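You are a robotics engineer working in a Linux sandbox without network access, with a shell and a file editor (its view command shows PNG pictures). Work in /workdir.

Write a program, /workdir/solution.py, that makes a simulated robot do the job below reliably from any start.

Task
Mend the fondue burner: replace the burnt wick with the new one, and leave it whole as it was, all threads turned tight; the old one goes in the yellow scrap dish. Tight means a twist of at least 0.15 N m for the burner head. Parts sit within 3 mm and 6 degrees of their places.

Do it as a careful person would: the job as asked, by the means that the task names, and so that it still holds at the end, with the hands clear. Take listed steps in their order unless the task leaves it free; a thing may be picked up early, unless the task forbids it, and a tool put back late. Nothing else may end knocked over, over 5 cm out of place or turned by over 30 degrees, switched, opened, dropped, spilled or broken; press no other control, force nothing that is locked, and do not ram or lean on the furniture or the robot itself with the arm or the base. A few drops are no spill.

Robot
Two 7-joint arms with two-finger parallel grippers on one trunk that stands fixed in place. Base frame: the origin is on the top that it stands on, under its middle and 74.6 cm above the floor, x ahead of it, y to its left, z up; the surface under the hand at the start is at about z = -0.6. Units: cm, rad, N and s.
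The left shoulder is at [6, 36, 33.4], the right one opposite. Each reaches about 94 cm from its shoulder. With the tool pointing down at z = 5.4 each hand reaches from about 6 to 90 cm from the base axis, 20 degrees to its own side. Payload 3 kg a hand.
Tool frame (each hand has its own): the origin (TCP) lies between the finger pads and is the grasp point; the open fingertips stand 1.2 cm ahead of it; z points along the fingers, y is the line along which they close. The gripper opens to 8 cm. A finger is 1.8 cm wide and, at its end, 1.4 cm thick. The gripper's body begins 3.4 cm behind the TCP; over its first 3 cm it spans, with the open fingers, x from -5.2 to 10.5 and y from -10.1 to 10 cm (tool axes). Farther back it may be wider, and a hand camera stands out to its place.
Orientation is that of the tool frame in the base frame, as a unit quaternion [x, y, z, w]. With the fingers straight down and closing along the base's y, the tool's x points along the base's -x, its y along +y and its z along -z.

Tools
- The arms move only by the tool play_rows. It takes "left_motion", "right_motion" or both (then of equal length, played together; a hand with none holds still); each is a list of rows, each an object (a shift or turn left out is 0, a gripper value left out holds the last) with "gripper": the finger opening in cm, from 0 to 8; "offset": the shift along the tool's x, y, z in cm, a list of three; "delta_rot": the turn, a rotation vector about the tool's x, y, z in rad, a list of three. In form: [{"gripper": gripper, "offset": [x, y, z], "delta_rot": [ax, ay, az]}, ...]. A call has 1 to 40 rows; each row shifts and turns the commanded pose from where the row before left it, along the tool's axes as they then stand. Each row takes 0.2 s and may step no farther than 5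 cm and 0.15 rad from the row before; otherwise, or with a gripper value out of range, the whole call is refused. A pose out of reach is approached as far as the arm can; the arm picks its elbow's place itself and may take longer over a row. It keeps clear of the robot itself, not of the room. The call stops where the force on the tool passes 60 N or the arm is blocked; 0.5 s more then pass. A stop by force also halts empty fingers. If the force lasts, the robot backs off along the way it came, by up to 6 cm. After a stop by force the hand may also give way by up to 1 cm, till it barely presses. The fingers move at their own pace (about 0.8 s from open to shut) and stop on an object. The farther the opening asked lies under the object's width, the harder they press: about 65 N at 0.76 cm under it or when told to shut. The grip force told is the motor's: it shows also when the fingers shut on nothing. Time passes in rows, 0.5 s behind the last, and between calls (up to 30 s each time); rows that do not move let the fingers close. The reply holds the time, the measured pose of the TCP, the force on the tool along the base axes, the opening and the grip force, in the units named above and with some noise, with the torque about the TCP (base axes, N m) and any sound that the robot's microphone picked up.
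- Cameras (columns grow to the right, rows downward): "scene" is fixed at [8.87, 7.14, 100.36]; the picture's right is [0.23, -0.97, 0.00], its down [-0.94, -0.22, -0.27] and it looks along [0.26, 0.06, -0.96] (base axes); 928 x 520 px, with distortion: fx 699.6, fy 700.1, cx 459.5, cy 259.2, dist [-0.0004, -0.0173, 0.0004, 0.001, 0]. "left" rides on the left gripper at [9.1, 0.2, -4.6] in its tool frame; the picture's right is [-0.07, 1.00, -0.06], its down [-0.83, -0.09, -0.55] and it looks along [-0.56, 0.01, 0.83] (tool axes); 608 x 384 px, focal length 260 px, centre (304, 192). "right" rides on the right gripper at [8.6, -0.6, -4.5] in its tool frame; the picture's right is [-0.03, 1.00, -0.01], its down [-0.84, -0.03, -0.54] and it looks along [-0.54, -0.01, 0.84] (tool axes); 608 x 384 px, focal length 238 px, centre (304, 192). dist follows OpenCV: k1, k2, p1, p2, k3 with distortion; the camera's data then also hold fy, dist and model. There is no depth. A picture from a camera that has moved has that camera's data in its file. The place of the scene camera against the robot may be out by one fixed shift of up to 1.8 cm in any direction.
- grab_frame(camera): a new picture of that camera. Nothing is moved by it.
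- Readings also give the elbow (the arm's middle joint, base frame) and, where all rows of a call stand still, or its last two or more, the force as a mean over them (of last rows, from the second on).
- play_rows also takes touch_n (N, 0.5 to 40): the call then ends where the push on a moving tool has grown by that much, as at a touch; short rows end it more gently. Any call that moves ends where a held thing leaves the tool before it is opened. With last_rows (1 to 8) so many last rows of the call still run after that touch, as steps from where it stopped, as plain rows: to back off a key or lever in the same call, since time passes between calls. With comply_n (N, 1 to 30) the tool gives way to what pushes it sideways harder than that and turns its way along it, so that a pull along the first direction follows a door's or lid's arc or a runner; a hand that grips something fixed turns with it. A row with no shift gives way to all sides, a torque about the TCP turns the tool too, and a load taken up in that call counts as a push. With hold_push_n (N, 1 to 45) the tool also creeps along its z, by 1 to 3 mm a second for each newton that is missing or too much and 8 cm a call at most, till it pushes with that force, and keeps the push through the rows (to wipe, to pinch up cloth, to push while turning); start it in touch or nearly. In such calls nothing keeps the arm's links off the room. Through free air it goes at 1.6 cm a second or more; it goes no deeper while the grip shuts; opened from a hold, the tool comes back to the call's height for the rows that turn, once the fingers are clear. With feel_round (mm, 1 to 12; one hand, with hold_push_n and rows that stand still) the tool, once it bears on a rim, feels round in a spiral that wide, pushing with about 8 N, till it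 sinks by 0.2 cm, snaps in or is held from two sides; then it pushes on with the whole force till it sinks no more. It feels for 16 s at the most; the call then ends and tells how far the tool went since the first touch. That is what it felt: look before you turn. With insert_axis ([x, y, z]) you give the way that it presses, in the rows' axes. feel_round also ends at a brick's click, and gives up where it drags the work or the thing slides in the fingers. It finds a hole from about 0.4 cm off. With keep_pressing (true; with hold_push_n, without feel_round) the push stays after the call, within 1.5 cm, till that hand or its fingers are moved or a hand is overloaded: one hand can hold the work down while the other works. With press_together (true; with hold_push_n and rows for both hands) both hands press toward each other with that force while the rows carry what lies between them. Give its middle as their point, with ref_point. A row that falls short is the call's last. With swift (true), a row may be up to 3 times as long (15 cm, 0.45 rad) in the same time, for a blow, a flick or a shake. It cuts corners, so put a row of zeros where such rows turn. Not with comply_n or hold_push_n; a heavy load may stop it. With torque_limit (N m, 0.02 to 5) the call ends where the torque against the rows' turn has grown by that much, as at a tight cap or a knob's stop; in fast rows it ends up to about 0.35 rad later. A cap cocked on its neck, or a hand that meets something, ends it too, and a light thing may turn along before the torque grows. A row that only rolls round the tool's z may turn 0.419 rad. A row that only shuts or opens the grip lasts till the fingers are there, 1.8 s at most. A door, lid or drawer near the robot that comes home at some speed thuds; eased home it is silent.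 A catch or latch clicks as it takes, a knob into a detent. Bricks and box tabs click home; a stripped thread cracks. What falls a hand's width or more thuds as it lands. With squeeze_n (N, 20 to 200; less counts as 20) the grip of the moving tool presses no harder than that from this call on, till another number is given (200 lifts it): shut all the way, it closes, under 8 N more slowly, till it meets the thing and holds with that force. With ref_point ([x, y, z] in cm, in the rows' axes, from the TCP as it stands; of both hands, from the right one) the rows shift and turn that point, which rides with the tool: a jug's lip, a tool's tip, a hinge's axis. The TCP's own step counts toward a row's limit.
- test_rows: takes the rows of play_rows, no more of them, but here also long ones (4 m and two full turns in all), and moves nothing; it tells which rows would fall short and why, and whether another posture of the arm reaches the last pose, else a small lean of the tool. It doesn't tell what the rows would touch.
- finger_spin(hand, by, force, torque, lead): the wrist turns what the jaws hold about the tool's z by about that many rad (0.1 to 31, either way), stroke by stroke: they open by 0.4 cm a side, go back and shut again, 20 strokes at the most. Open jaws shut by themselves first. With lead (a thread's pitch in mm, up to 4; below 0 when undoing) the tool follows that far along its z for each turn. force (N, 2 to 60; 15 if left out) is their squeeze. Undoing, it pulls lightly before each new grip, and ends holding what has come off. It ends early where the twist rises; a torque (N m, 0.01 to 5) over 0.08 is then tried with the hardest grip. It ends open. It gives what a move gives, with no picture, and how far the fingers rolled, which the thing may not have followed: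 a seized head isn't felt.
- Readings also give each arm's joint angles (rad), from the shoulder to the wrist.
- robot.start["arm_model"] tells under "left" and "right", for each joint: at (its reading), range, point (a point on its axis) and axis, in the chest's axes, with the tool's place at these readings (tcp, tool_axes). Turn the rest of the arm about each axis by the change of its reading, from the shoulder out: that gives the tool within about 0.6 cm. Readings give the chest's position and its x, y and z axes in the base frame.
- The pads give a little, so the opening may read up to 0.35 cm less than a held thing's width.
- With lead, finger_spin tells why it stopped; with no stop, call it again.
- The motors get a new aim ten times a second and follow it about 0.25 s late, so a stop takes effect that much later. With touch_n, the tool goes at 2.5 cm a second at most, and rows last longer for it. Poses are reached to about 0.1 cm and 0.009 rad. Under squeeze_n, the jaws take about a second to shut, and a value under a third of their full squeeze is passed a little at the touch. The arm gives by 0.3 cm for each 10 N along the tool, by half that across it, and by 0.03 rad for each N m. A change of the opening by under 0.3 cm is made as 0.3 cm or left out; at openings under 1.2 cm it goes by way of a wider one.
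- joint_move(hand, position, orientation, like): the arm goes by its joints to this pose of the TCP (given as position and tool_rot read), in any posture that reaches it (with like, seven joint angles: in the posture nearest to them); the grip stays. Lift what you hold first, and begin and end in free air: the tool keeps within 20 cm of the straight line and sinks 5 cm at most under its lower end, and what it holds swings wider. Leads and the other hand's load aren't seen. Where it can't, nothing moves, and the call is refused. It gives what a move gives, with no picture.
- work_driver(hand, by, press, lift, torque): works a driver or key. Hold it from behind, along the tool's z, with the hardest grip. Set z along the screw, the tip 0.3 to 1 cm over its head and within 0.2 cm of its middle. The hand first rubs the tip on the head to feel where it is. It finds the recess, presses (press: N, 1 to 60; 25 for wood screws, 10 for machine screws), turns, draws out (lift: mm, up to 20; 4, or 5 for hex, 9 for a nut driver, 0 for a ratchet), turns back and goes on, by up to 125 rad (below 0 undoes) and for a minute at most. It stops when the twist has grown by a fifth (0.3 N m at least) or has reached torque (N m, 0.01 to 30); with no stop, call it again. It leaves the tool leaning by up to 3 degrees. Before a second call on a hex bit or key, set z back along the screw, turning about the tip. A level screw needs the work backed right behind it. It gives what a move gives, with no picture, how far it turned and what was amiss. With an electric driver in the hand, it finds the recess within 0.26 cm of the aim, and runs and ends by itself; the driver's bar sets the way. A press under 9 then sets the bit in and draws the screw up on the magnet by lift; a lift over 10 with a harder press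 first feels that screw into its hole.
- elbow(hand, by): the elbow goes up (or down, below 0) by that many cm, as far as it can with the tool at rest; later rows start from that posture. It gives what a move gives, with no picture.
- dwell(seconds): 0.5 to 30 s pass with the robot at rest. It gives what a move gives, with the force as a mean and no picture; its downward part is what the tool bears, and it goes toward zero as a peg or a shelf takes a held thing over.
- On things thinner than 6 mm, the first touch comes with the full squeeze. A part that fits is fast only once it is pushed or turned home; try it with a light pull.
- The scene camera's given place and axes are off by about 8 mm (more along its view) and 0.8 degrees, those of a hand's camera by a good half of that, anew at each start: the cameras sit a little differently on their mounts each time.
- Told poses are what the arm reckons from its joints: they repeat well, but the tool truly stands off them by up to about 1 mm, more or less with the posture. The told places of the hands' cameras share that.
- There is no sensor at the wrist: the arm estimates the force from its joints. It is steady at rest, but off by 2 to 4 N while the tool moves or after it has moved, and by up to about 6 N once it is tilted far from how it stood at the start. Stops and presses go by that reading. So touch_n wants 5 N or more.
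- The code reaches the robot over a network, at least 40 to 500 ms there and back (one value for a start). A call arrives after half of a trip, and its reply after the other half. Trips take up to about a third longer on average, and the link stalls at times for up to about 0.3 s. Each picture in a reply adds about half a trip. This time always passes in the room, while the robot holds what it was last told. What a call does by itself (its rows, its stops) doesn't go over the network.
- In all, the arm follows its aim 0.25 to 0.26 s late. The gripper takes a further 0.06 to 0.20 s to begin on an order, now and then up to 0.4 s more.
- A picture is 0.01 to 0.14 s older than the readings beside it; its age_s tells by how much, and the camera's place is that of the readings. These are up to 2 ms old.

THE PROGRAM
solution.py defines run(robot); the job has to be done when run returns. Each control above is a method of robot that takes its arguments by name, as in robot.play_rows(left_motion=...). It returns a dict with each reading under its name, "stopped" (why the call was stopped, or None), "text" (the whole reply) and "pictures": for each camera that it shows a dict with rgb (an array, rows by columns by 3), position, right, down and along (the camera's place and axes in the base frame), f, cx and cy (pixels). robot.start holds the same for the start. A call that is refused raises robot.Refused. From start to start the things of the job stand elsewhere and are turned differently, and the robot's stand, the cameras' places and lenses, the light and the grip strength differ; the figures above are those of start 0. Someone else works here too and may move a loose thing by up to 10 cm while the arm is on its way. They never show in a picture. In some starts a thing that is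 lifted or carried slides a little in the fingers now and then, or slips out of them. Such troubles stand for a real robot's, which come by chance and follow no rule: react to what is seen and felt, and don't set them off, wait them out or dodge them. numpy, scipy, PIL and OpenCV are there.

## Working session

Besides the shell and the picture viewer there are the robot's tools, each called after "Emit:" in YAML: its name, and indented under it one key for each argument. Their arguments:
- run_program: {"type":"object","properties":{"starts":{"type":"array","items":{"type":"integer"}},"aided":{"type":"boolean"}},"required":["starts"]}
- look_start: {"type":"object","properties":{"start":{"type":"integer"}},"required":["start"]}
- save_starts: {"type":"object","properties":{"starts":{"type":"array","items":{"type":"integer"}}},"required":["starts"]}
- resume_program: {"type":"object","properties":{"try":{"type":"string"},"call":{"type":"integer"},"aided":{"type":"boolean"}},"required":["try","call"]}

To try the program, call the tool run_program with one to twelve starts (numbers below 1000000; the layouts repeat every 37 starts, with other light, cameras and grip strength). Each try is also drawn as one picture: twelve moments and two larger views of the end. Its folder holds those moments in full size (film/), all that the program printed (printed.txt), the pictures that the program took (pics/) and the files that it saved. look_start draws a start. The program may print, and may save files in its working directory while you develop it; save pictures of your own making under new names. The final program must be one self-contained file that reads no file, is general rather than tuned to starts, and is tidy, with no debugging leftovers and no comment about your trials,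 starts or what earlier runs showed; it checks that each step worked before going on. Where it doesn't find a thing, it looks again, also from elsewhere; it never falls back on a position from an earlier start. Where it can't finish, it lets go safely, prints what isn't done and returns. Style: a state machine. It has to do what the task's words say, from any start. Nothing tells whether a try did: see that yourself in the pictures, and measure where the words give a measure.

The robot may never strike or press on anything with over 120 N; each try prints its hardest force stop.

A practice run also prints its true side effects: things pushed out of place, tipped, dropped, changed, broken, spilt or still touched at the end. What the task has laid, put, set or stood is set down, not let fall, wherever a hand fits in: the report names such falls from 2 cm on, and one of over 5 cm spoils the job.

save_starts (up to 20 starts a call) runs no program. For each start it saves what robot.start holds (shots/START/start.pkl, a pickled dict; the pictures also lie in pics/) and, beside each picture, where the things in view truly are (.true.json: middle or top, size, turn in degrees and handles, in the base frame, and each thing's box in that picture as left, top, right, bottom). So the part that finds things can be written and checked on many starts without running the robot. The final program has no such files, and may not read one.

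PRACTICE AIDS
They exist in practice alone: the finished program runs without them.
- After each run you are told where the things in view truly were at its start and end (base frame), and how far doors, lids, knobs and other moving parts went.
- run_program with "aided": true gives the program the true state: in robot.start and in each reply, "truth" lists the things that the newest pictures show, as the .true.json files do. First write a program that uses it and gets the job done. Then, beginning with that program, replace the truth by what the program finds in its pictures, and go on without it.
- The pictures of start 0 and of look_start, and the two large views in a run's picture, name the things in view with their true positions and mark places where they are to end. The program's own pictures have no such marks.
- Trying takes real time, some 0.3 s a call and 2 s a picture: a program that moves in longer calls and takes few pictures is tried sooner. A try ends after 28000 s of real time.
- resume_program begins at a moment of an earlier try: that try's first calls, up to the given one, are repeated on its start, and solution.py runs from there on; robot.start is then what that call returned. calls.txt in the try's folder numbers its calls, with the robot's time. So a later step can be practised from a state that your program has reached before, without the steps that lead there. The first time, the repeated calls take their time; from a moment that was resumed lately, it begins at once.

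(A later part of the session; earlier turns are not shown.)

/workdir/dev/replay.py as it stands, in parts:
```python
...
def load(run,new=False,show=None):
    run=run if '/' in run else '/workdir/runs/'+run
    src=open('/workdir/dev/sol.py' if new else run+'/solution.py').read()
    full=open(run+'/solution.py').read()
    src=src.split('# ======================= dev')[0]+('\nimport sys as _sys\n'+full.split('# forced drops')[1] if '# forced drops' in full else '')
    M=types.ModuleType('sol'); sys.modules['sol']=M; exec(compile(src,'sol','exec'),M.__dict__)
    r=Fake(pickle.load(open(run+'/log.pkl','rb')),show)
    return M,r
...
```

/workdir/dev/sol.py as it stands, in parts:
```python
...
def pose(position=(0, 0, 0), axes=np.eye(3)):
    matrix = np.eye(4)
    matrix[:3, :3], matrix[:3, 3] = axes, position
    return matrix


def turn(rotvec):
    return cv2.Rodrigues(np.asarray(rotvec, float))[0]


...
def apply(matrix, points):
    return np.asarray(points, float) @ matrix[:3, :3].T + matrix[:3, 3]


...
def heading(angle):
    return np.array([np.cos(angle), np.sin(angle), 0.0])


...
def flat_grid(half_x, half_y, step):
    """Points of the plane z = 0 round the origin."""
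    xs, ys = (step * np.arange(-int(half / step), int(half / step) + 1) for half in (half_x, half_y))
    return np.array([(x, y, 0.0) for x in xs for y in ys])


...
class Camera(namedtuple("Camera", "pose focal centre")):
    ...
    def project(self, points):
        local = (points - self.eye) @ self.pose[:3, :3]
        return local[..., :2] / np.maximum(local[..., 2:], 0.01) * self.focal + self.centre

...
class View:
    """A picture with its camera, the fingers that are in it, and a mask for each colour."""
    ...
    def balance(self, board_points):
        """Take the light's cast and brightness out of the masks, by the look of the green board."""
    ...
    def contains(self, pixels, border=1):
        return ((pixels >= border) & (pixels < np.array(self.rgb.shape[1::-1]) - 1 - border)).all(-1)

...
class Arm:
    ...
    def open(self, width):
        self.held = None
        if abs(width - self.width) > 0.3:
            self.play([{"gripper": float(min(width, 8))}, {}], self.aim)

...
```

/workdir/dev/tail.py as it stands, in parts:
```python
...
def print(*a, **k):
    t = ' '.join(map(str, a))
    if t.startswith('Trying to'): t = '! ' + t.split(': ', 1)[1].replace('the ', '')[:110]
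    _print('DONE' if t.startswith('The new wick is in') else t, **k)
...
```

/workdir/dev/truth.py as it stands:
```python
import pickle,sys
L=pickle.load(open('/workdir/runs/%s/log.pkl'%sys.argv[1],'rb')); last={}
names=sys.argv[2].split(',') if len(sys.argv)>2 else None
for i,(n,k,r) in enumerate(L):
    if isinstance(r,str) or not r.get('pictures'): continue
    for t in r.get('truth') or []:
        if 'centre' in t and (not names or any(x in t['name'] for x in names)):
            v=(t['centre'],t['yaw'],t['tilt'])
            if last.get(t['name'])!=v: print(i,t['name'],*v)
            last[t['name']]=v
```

View /workdir/pics/m.png

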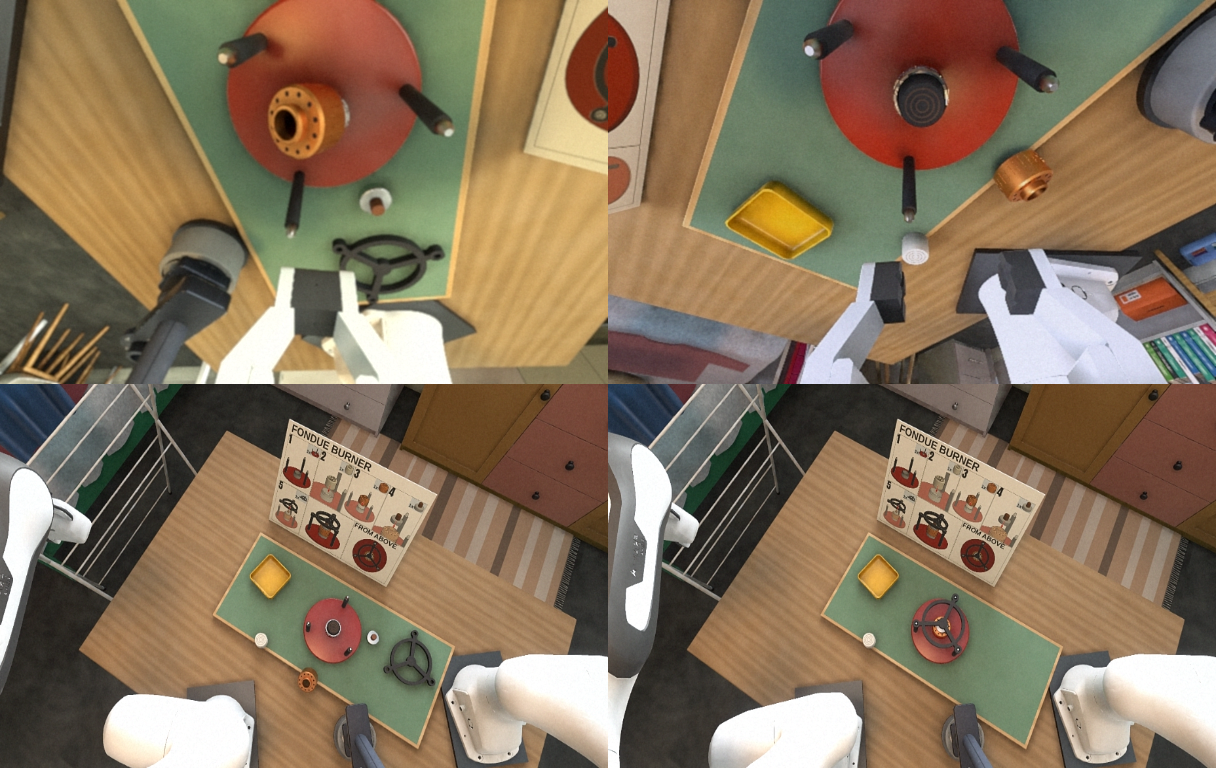

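```bash
cd /workdir && cat > dev/cols.py <<'E'
import sys,glob,pickle; sys.path.insert(0,'/workdir/dev')
import numpy as np, cv2, sol as M
out=[]
for f in sorted(glob.glob('/workdir/runs/029*/log.pkl')+glob.glob('/workdir/runs/03[0136]*/log.pkl')):
    L=pickle.load(open(f,'rb')); T={}; S={}
    for i,(n,k,r) in enumerate(L):
        if isinstance(r,str) or not r.get('pictures'): continue
        fresh={t['name']:t for t in r.get('truth') or []}; T.update(fresh)
        if i==0 or 'b0' not in T:
            if 'burner head' in T: T['b0']=T['burner head']
            continue
        cam=k['camera']; v=M.View(r['pictures'][cam]); b=T['b0']; sc=b['size'][0]/4.97
        z0=b['centre'][2]-4.33*sc; board=M.pose((*b['centre'][:2],z0),M.turn(np.radians(b['yaw']+90)*M.UP))
        pts=M.apply(board,M.flat_grid(12,32,1)); px=v.camera.project(pts); c,rw=np.round(px[v.contains(px)]).astype(int).T
        v.balance(pts); g=v.masks[0,rw,c]
        if g.sum()<100: continue
        hsv=cv2.cvtColor(cv2.GaussianBlur(v.rgb*M.BOARD_RGB/np.median(v.rgb[rw,c][g],axis=0),(0,0),0.8),cv2.COLOR_RGB2HSV)
        def take(key,P):
            px=v.camera.project(P); ok=v.contains(px)&((px[:,1]<250)|(cam=='scene')); c,rw=np.round(px[ok]).astype(int).T
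            if ok.mean()>0.3: S.setdefault((cam,key),[]).append(hsv[rw,c])
        rng=np.random.default_rng(0); ball=rng.normal(size=(200,3)); ball/=np.linalg.norm(ball,axis=1)[:,None]
        for nme,rad in (('burner head',1.5),('new wick',1.0),('snuffer',0)):
            if nme in fresh and fresh[nme]['centre'][2]<z0+2.2:
                C=np.array(fresh[nme]['centre'])
                take(nme,C+rad*ball if rad else C+(0,0,-0.3)+1.2*np.array([M.heading(a) for a in np.arange(0,6.28,.1)]))
        if 'scrap dish' in fresh and i<200: take('dish',np.array(fresh['scrap dish']['centre'])+ball*(3.5,3.5,0.3))
        take('wood',M.apply(board,M.flat_grid(1,25,1)+(-16.5,0,-1.1)))
    for (cam,key),a in S.items(): out.append((f.split('/')[-2],cam,key,np.vstack(a)))
pickle.dump(out,open('/tmp/cols.pkl','wb'))
E
python dev/cols.py; cat > /tmp/g.py <<'E'
import pickle,numpy as np,cv2
out=pickle.load(open('/tmp/cols.pkl','rb')); col={'burner head':(0,0,255),'dish':(0,200,200),'wood':(0,120,0),'new wick':(255,0,0),'snuffer':(0,0,0)}
keys=sorted({(r,c) for r,c,k,a in out if k=='burner head'})[:30]; ims=[]
for r,c in keys:
    im=np.full((150,210,3),255,np.uint8)
    for rr,cc,k,a in out:
        if (rr,cc)==(r,c):
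            a=a[::max(1,len(a)//500)]; h=np.where(a[:,0]>300,a[:,0]-360,a[:,0])
            im[np.clip(149-a[:,1]*149,0,149).astype(int),np.clip(h*3+15,0,209).astype(int)]=col[k]
    for x in (8,35,55): cv2.line(im,(x*3+15,0),(x*3+15,149),(210,210,210))
    for s in (.45,.65): cv2.line(im,(0,int(149-s*149)),(209,int(149-s*149)),(210,210,210))
    cv2.putText(im,r[4:]+c[0],(2,146),0,0.35,(0,0,0)); im[0]=im[:,0]=0; ims.append(im)
while len(ims)%6: ims.append(ims[0]*0)
cv2.imwrite('/workdir/pics/m.png',np.vstack([np.hstack(ims[i:i+6]) for i in range(0,len(ims),6)]))
E
python /tmp/g.py
```

```text
(no output)
```

View /workdir/pics/m.png

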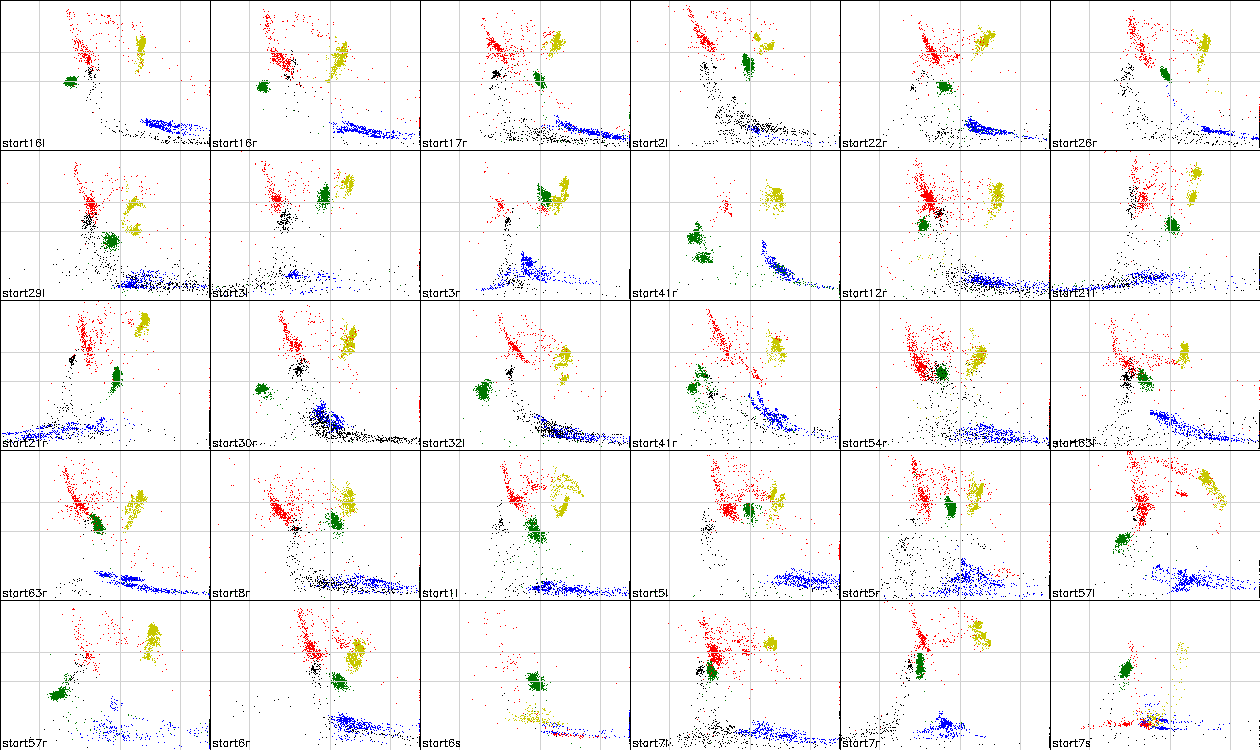

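```bash
cd /workdir && (python dev/replay.py 036_start101 -m 200,260 > /tmp/a.txt & python dev/replay.py 036_start33 -m 357,385 > /tmp/b.txt; wait); for f in a b; do awk -f dev/best.awk /tmp/$f.txt | cut -c1-130 | grep -B4 "no longer"; done;  python dev/truth.py 036_start101 snuffer,stand | tail -4; python dev/truth.py 036_start33 head | awk '$1>200 && $1<390'; python - <<'E'
import pickle,collections,re
L=pickle.load(open('/workdir/runs/036_start101/log.pkl','rb'))
g=[i for i,(n,k,r) in enumerate(L) if n=='grab_frame']; print(g[-12:])
print(collections.Counter(re.sub('[0-9., ]+',' ',r['text'])[:110] for n,k,r in L[620:] if n=='test_rows').most_common(5))
E
```

```text
   >>> 225 DROP burner head [ 35. -15.  12.]
   >>> 226 Trying to unscrew the burner head: the burner head slipped out of the fingers.
   230 match burner head 1 merit 1.54 edge 0.96 like [0.86] err [ 0.01 -0.07 -0.33] tilt 0/0
   233 match burner head 2 merit 0.00 edge 0.00 like [0.8 0. ] err [-1.53  5.41 -1.02] tilt 0/0
   >>> 233 Trying to unscrew the burner head: the burner head is no longer where it was.
--
   248 match burner head 1 merit 1.13 edge 0.59 like [0.93] err [ 4.03 42.33 -0.14] tilt 56/0
   251 match burner head 1 merit 0.00 edge 0.48 like [0.58] err [ 3.97 43.05  0.06] tilt 56/0
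   254 match burner head 1 merit 1.16 edge 0.64 like [1.] err [ 4.   42.11  0.19] tilt 53/0
   258 match burner head 2 merit 0.00 edge 0.26 like [0.81 0.87] err [ 3.82 42.19 -0.03] tilt 53/0
   >>> 258 Trying to unscrew the burner head: the burner head is no longer where it was.
   358 match burner stand 2 merit 1.51 edge 0.89 like [0.8  0.96] err [0.07 0.02 0.14] tilt 0/0 yaw 0.3
   358 match new wick 2 merit 1.52 edge 0.88 like [0.97 0.97] err [ 0.11 -0.04  0.2 ] tilt 0/0
   365 match burner head 1 merit 1.49 edge 0.92 like [0.85] err [-0.08 -0.01 -0.11] tilt 0/0
   369 match burner head 2 merit 0.00 edge 0.07 like [0.88 0.04] err [ 5.36 -1.77 -0.33] tilt 0/0
   >>> 369 Trying to screw the burner head on: the burner head is no longer where it was.
595 burner stand [33.2, -0.9, 5.2] -132.0 0
621 burner stand [33.2, -0.9, 5.2] -108.0 0
667 burner stand [33.2, -1.0, 5.2] -110.0 0
683 snuffer [24.0, -2.3, 1.7] -67.0 126
206 burner head [24.7, 4.6, 8.0] 172.0 0
218 burner head [15.3, -7.8, 2.1] 127.0 0
231 burner head [18.1, -6.4, 5.2] 144.0 0
245 burner head [18.1, -6.4, 2.1] 144.0 0
369 burner head [12.6, -4.7, 2.1] 150.0 0
[1065, 1068, 1075, 1078, 1086, 1089, 1092, 1096, 1100, 1104, 1108, 1111]
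[('every row is in reach', 125), ('left hand would fall short: row (row : the arm would meet the other arm; short by cm and rad; no clear posture', 49), ('left hand would fall short: row (row : the arm is stretched; short by cm and rad; no clear posture reaches the', 23)]
```

```bash
cd /workdir && cat build.sh && wc -l src/*.py && cat src/a_geometry.py src/b_things.py
```

```text
#!/bin/bash
cd /workdir; cat src/*.py > dev/sol.py
if [ "$1" = final ]; then grep -v '#DEV$' dev/sol.py > solution.py; else cat dev/sol.py dev/tail.py $1 > solution.py; fi
python -m py_compile solution.py && wc -l solution.py
  267 src/a_geometry.py
   71 src/b_things.py
  181 src/c_sight.py
  281 src/d_workplace.py
  186 src/e_arm.py
  541 src/f_handling.py
  204 src/g_machine.py
 1731 total
"""Mend the fondue burner: take it apart, scrap the burnt wick, fit the new one and build it up again.

Lengths are in cm, angles in rad, forces in N. A pose is a 4 x 4 matrix in the base frame.
The file runs from the bottom up: shapes, sight, the workplace, the arms, handling, and the state machine.
"""
from collections import Counter, namedtuple
from contextlib import suppress
from enum import Enum, IntEnum
from functools import lru_cache
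from itertools import product

import cv2
import numpy as np
from scipy import ndimage
from scipy.spatial.transform import Rotation

UP = np.array([0.0, 0.0, 1.0])
THIRD = 2 * np.pi / 3


class Mishap(Exception):
    """A step did not work out and has to be tried again."""


class NoRoom(Mishap):
    """The hand can't get to a place."""


# ---------------------------------------------------------------- poses

def pose(position=(0, 0, 0), axes=np.eye(3)):
    matrix = np.eye(4)
    matrix[:3, :3], matrix[:3, 3] = axes, position
    return matrix


def turn(rotvec):
    return cv2.Rodrigues(np.asarray(rotvec, float))[0]


def rotvec_of(axes):
    return Rotation.from_matrix(axes).as_rotvec()


def inverse(matrix):
    return np.linalg.inv(matrix)


def apply(matrix, points):
    return np.asarray(points, float) @ matrix[:3, :3].T + matrix[:3, 3]


def shifted(matrix, by):
    return pose(by) @ matrix


def at_height(matrix, z):
    return shifted(matrix, (z - matrix[2, 3]) * UP)


def backed_off(tool, distance):
    return tool @ pose(-distance * UP)


def heading(angle):
    return np.array([np.cos(angle), np.sin(angle), 0.0])


def bearing(vector):
    return np.arctan2(vector[1], vector[0])


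def yaw_of(matrix):
    return bearing(matrix[:3, 0])


def wrap(angle, period=2 * np.pi):
    return (angle + period / 2) % period - period / 2


def tilt_of(matrix):
    return np.arccos(np.clip(matrix[2, 2], -1, 1))


def swing(start, end):
    """The shortest turn, as a rotation vector, that takes one unit vector to another."""
    axis = np.cross(start, end)
    sine = np.linalg.norm(axis)
    axis = axis / sine if sine > 1e-9 else np.array([1.0, 0.0, 0.0])
    return axis * np.arctan2(sine, start @ end)


def apart(first, second):
    """The distance and the angle between two poses."""
    between = inverse(first) @ second
    return np.linalg.norm(between[:3, 3]), np.linalg.norm(rotvec_of(between[:3, :3]))


def flat_distance(first, second):
    return np.linalg.norm(np.asarray(first)[..., :2] - np.asarray(second)[..., :2], axis=-1)


def flat_grid(half_x, half_y, step):
    """Points of the plane z = 0 round the origin."""
    xs, ys = (step * np.arange(-int(half / step), int(half / step) + 1) for half in (half_x, half_y))
    return np.array([(x, y, 0.0) for x in xs for y in ys])


# ---------------------------------------------------------------- shapes

Colour = IntEnum("Colour", "GREEN RED YELLOW COPPER CREAM BLACK STEEL BROWN", start=0)
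Shows = IntEnum("Shows", "NO_EDGES OUTLINE CREASES", start=0)  # which edges of a solid can be told in a picture


def slab(origin, rays, low, high):
    """Where rays enter and leave the space between two parallel planes."""
    rays = np.where(np.abs(rays) < 1e-9, 1e-9, rays)
    first, second = (low - origin) / rays, (high - origin) / rays
    return np.minimum(first, second), np.maximum(first, second)


def outside_by(beyond):
    """A signed distance, from how far points lie beyond each pair of faces."""
    return np.linalg.norm(np.maximum(beyond, 0), axis=1) + np.minimum(beyond.max(1), 0)


class Tube(namedtuple("Tube", "colour radius low high bore at shows", defaults=(0.0, np.zeros(3), Shows.CREASES))):
    """An upright cylinder, hollow if it has a bore."""

    def raised(self, by):
        return self._replace(low=self.low + by, high=self.high + by)

    def ring(self, radius, z):
        angles = np.linspace(0, 2 * np.pi, 16 if radius < 1 else 40 if radius < 3.5 else 90, endpoint=False)
        radial = np.stack([np.cos(angles), np.sin(angles), 0 * angles], 1)
        return self.at + radius * radial + z * UP, np.stack([-radial[:, 1], radial[:, 0], 0 * angles], 1)

    def edges(self, eye):
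        """Points and tangents of the rims and of the two flanks as seen from the eye."""
        pieces = [self.ring(r, z) for r in (self.radius, self.bore) if r for z in (self.low, self.high)]
        distance = flat_distance(eye, self.at)
        if distance > self.radius:
            count = 14 if self.high - self.low > 1.9 else 5
            heights = np.linspace(self.low, self.high, count + 2)[1:-1, None] * UP
            for side in (-1, 1):
                radial = heading(bearing(eye - self.at) + side * np.arccos(self.radius / distance))
                pieces.append((self.at + self.radius * radial + heights, np.tile(UP, (count, 1))))
        return pieces

    def surface(self):
        heights = np.linspace(self.low, self.high, int(self.high - self.low) + 2)
        radii = np.arange(self.radius, self.bore, -1.0)[1:]
        return np.vstack([self.ring(self.radius, z)[0][::2] for z in heights]
                         + [self.ring(r, self.high)[0][::3] for r in radii])

    def hit(self, origin, rays, shrink):
        """How far along each ray the tube begins; inf where it is missed."""
        offset = (origin - self.at)[:2]
        a = np.maximum(rays[:, 0] ** 2 + rays[:, 1] ** 2, 1e-12)
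        b = rays[:, :2] @ offset

        def within(radius):
            root = np.sqrt(np.maximum(b * b - a * (offset @ offset - radius ** 2), 0))
            return (-b - root) / a, (-b + root) / a

        near, far = slab(origin[2], rays[:, 2], self.low + shrink, self.high - shrink)
        wall_in, wall_out = within(self.radius - shrink)
        near, far = np.maximum(near, wall_in), np.minimum(far, wall_out)
        if self.bore:
            bore_in, bore_out = within(self.bore + shrink)
            near = np.where((bore_in <= near) & (near < bore_out), bore_out, near)
        return np.where((near < far) & (near > 0), near, np.inf)

    def distance(self, points):
        radial, z = flat_distance(points, self.at), points[:, 2]
        wall = np.maximum(radial - self.radius, self.bore - radial) if self.bore else radial - self.radius
        return outside_by(np.stack([wall, np.maximum(self.low - z, z - self.high)], 1))


class Bar(namedtuple("Bar", "colour low high frame shows", defaults=(np.eye(4), Shows.CREASES))):
    """A box between two corners, in a frame of its own."""

    def raised(self, by):
        return self._replace(frame=shifted(self.frame, by * UP))

    def at_shares(self, shares):
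        return apply(self.frame, self.low + shares * np.subtract(self.high, self.low))

    def edges(self, eye=None):
        pieces = []
        for axis in range(3):
            along = np.linspace(0.12, 0.88, 12 if self.high[axis] - self.low[axis] > 2.8 else 4)
            shares = np.roll(list(product(along, (0, 1), (0, 1))), axis, axis=1)
            pieces.append((self.at_shares(shares), np.tile(self.frame[:3, axis], (len(shares), 1))))
        return pieces

    def surface(self):
        counts = (np.subtract(self.high, self.low) / 1.2).astype(int) + 2
        return self.at_shares(np.array(list(product(*(np.linspace(0, 1, count) for count in counts)))))

    def hit(self, origin, rays, shrink):
        axes = self.frame[:3, :3]
        near, far = slab((origin - self.frame[:3, 3]) @ axes, rays @ axes,
                         np.add(self.low, shrink), np.subtract(self.high, shrink))
        near, far = near.max(1), far.min(1)
        return np.where((near < far) & (near > 0), near, np.inf)

    def distance(self, points):
        local = (points - self.frame[:3, 3]) @ self.frame[:3, :3]
        return outside_by(np.maximum(self.low - local, local - self.high))


class Shape:
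    """Solids that belong together. A thing's origin is the middle of its underside."""

    def __init__(self, *solids):
        self.solids = solids
        self.points = np.vstack([solid.surface() for solid in solids])
        self.height = self.points[:, 2].max()
        self.radius = np.linalg.norm(self.points[:, :2], axis=1).max()


class Body(namedtuple("Body", "shape pose scale", defaults=(1.0,))):
    """A shape at a place."""

    @property
    def matrix(self):
        return self.pose * [self.scale, self.scale, self.scale, 1]

    @property
    def position(self):
        return self.pose[:3, 3]

    @property
    def middle(self):
        return apply(self.matrix, self.shape.height / 2 * UP)

    @property
    def points(self):
        return apply(self.matrix, self.shape.points)

    def moved(self, motion):
        return self._replace(pose=motion @ self.pose)

    def resting_at(self, spot):
        """The same body with its middle over the spot and its lowest point level with it."""
        return self.moved(pose(spot - np.array([*self.middle[:2], self.points[:, 2].min()])))

    def gap_to(self, points):
        local = apply(inverse(self.matrix), points)
        return self.scale * min(solid.distance(local).min(initial=np.inf) for solid in self.shape.solids)


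def cast(bodies, origin, rays, shrink=0.0):
    """For each ray: how far along it the first body lies, that body's number and its colour there (or -1)."""
    depth = np.full(len(rays), np.inf)
    owner, colour = np.full(len(rays), -1), np.full(len(rays), -1)
    for number, body in enumerate(bodies):
        into = inverse(body.matrix)
        local_origin, local_rays = apply(into, origin), rays @ into[:3, :3].T
        for solid in body.shape.solids:
            reach = solid.hit(local_origin, local_rays, shrink)
            nearer = reach < depth
            depth[nearer], owner[nearer], colour[nearer] = reach[nearer], number, solid.colour
    return depth, owner, colour


# ---------------------------------------------------------------- the things of the job
# These are proportions; the true size is measured at each start.

def all_round(count):
    return [pose(axes=turn(2 * np.pi * k / count * UP)) for k in range(count)]


POSTS = [apply(frame, (6.85, 0, 0)) for frame in all_round(3)]
PLATE = Tube(Colour.RED, 8.05, 0, 0.95)
SHORTEST_THREAD, LONGEST_THREAD = 0.25, 0.6
THREAD_PITCH = 0.3
DISH_FLOOR = 0.4
BOARD_THICKNESS = 1.15
BOARD_RIM = 1.0
FINGERTIP = 1.2

# grip: where the TCP holds it; width and opening: of the jaws, shut on it and round it; seat: its height in the
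# burner; period: the turn after which it looks the same (0 if round); two_way: either end may be up.
Kind = namedtuple("Kind", "shape period seat grip width opening squeeze two_way", defaults=(None,) * 5 + (False,))

STAND, SUPPORT, SNUFFER, HEAD = "burner stand", "pot support", "snuffer", "burner head"
OLD_WICK, NEW_WICK, DISH = "burnt wick", "new wick", "scrap dish"


def wick(colour):
    return Kind(Shape(Tube(colour, 1.51, 0, 1, shows=Shows.OUTLINE), Tube(colour, 1.7, 0.24, 2.73, shows=Shows.OUTLINE),
                      Tube(colour, 1.58, 2, 2.9)),
                period=0, seat=1.91, grip=(0, 0, 2.95), width=3.33, opening=4.8, squeeze=20, two_way=True)


KINDS = {
    STAND: Kind(Shape(PLATE, Tube(Colour.RED, 2.04, 0.95, 2.45, shows=Shows.NO_EDGES), Tube(Colour.STEEL, 2.04, 2.45, 3.47, 1.8),
                      *(Tube(Colour.BLACK, 0.56, 0.95, 8.49, at=post) for post in POSTS),
                      *(Tube(Colour.STEEL, 0.38, 8.49, 9.53, at=post, shows=Shows.NO_EDGES) for post in POSTS)), period=THIRD),
    SUPPORT: Kind(Shape(Tube(Colour.BLACK, 5.5, 0, 1.13, 4.755), Tube(Colour.BLACK, 1.2, 0, 1.13),
                        *(Tube(Colour.BLACK, 0.9, 0, 1.13, 0.5, post) for post in POSTS),
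                        *(Bar(Colour.BLACK, (0.8, -0.45, 0.05), (6, 0.45, 1.08), frame) for frame in all_round(3))),
                  period=THIRD, seat=8.49, grip=(2.6, 0, 1.35), width=0.93, opening=2.6, squeeze=200),
    SNUFFER: Kind(Shape(Tube(Colour.STEEL, 1.68, 0, 1.06, 1.45), Tube(Colour.STEEL, 1.62, 1, 1.25),
                        Tube(Colour.BROWN, 0.69, 1.25, 2.64, shows=Shows.OUTLINE)),
                  period=0, seat=5.43, grip=(0, 0, 2.78), width=1.31, opening=3.2, squeeze=30),
    HEAD: Kind(Shape(Tube(Colour.COPPER, 2.485, 0, 2.735, 2.1), Tube(Colour.COPPER, 2.3, 2.6, 2.955),
                     Tube(Colour.COPPER, 1.29, 2.8, 3.49), Tube(Colour.COPPER, 1.05, 3.4, 3.7, 1.01)),
               period=0, seat=2.48, grip=(0, 0, 4.22), width=2.52, opening=3.8, squeeze=200),
    OLD_WICK: wick(Colour.BLACK),
    NEW_WICK: wick(Colour.CREAM),
    DISH: Kind(Shape(Bar(Colour.YELLOW, (-4.3, -4.3, 0), (4.3, 4.3, DISH_FLOOR), shows=Shows.NO_EDGES),
                     *(Bar(Colour.YELLOW, (4.3, -4.2, 0), (4.7, 4.2, 2.1), frame, Shows.OUTLINE)
                       for frame in all_round(4))),
               period=np.pi / 2),
}

TRUNK = Shape(Tube(Colour.BLACK, 7, 0, 20, 6))
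PALM = Shape(Bar(Colour.STEEL, (-2.1, -10.1, -10), (2.1, 10.1, -3.4)),
             Bar(Colour.STEEL, (-3.3, -10.5, -11), (3.3, 10.5, -6.4)),
             Bar(Colour.STEEL, (0, -3, -11), (7.3, 3, -3.4)),
             Bar(Colour.STEEL, (-5.2, -3, -11), (9, 3, -4.45)),
             Bar(Colour.STEEL, (6.5, -5, -11), (10.6, 5, -5.7)),
             Tube(Colour.STEEL, 6, -30, -9))


@lru_cache
def fingers(width):
    inner = width / 2
    return Shape(*(Bar(colour, low, high, frame) for frame in all_round(2) for colour, low, high in (
        (Colour.BLACK, (-0.85, inner, -0.6), (0.85, inner + 0.96, FINGERTIP)),
        (Colour.STEEL, (-0.9, inner + 0.96, -0.6), (0.9, inner + 1.4, FINGERTIP)),
        (Colour.STEEL, (-1, inner + 0.2, -2), (1, inner + 2.4, -0.6)),
        (Colour.STEEL, (-1, inner + 0.2, -3.4), (1, inner + 3.2, -2)))))
```

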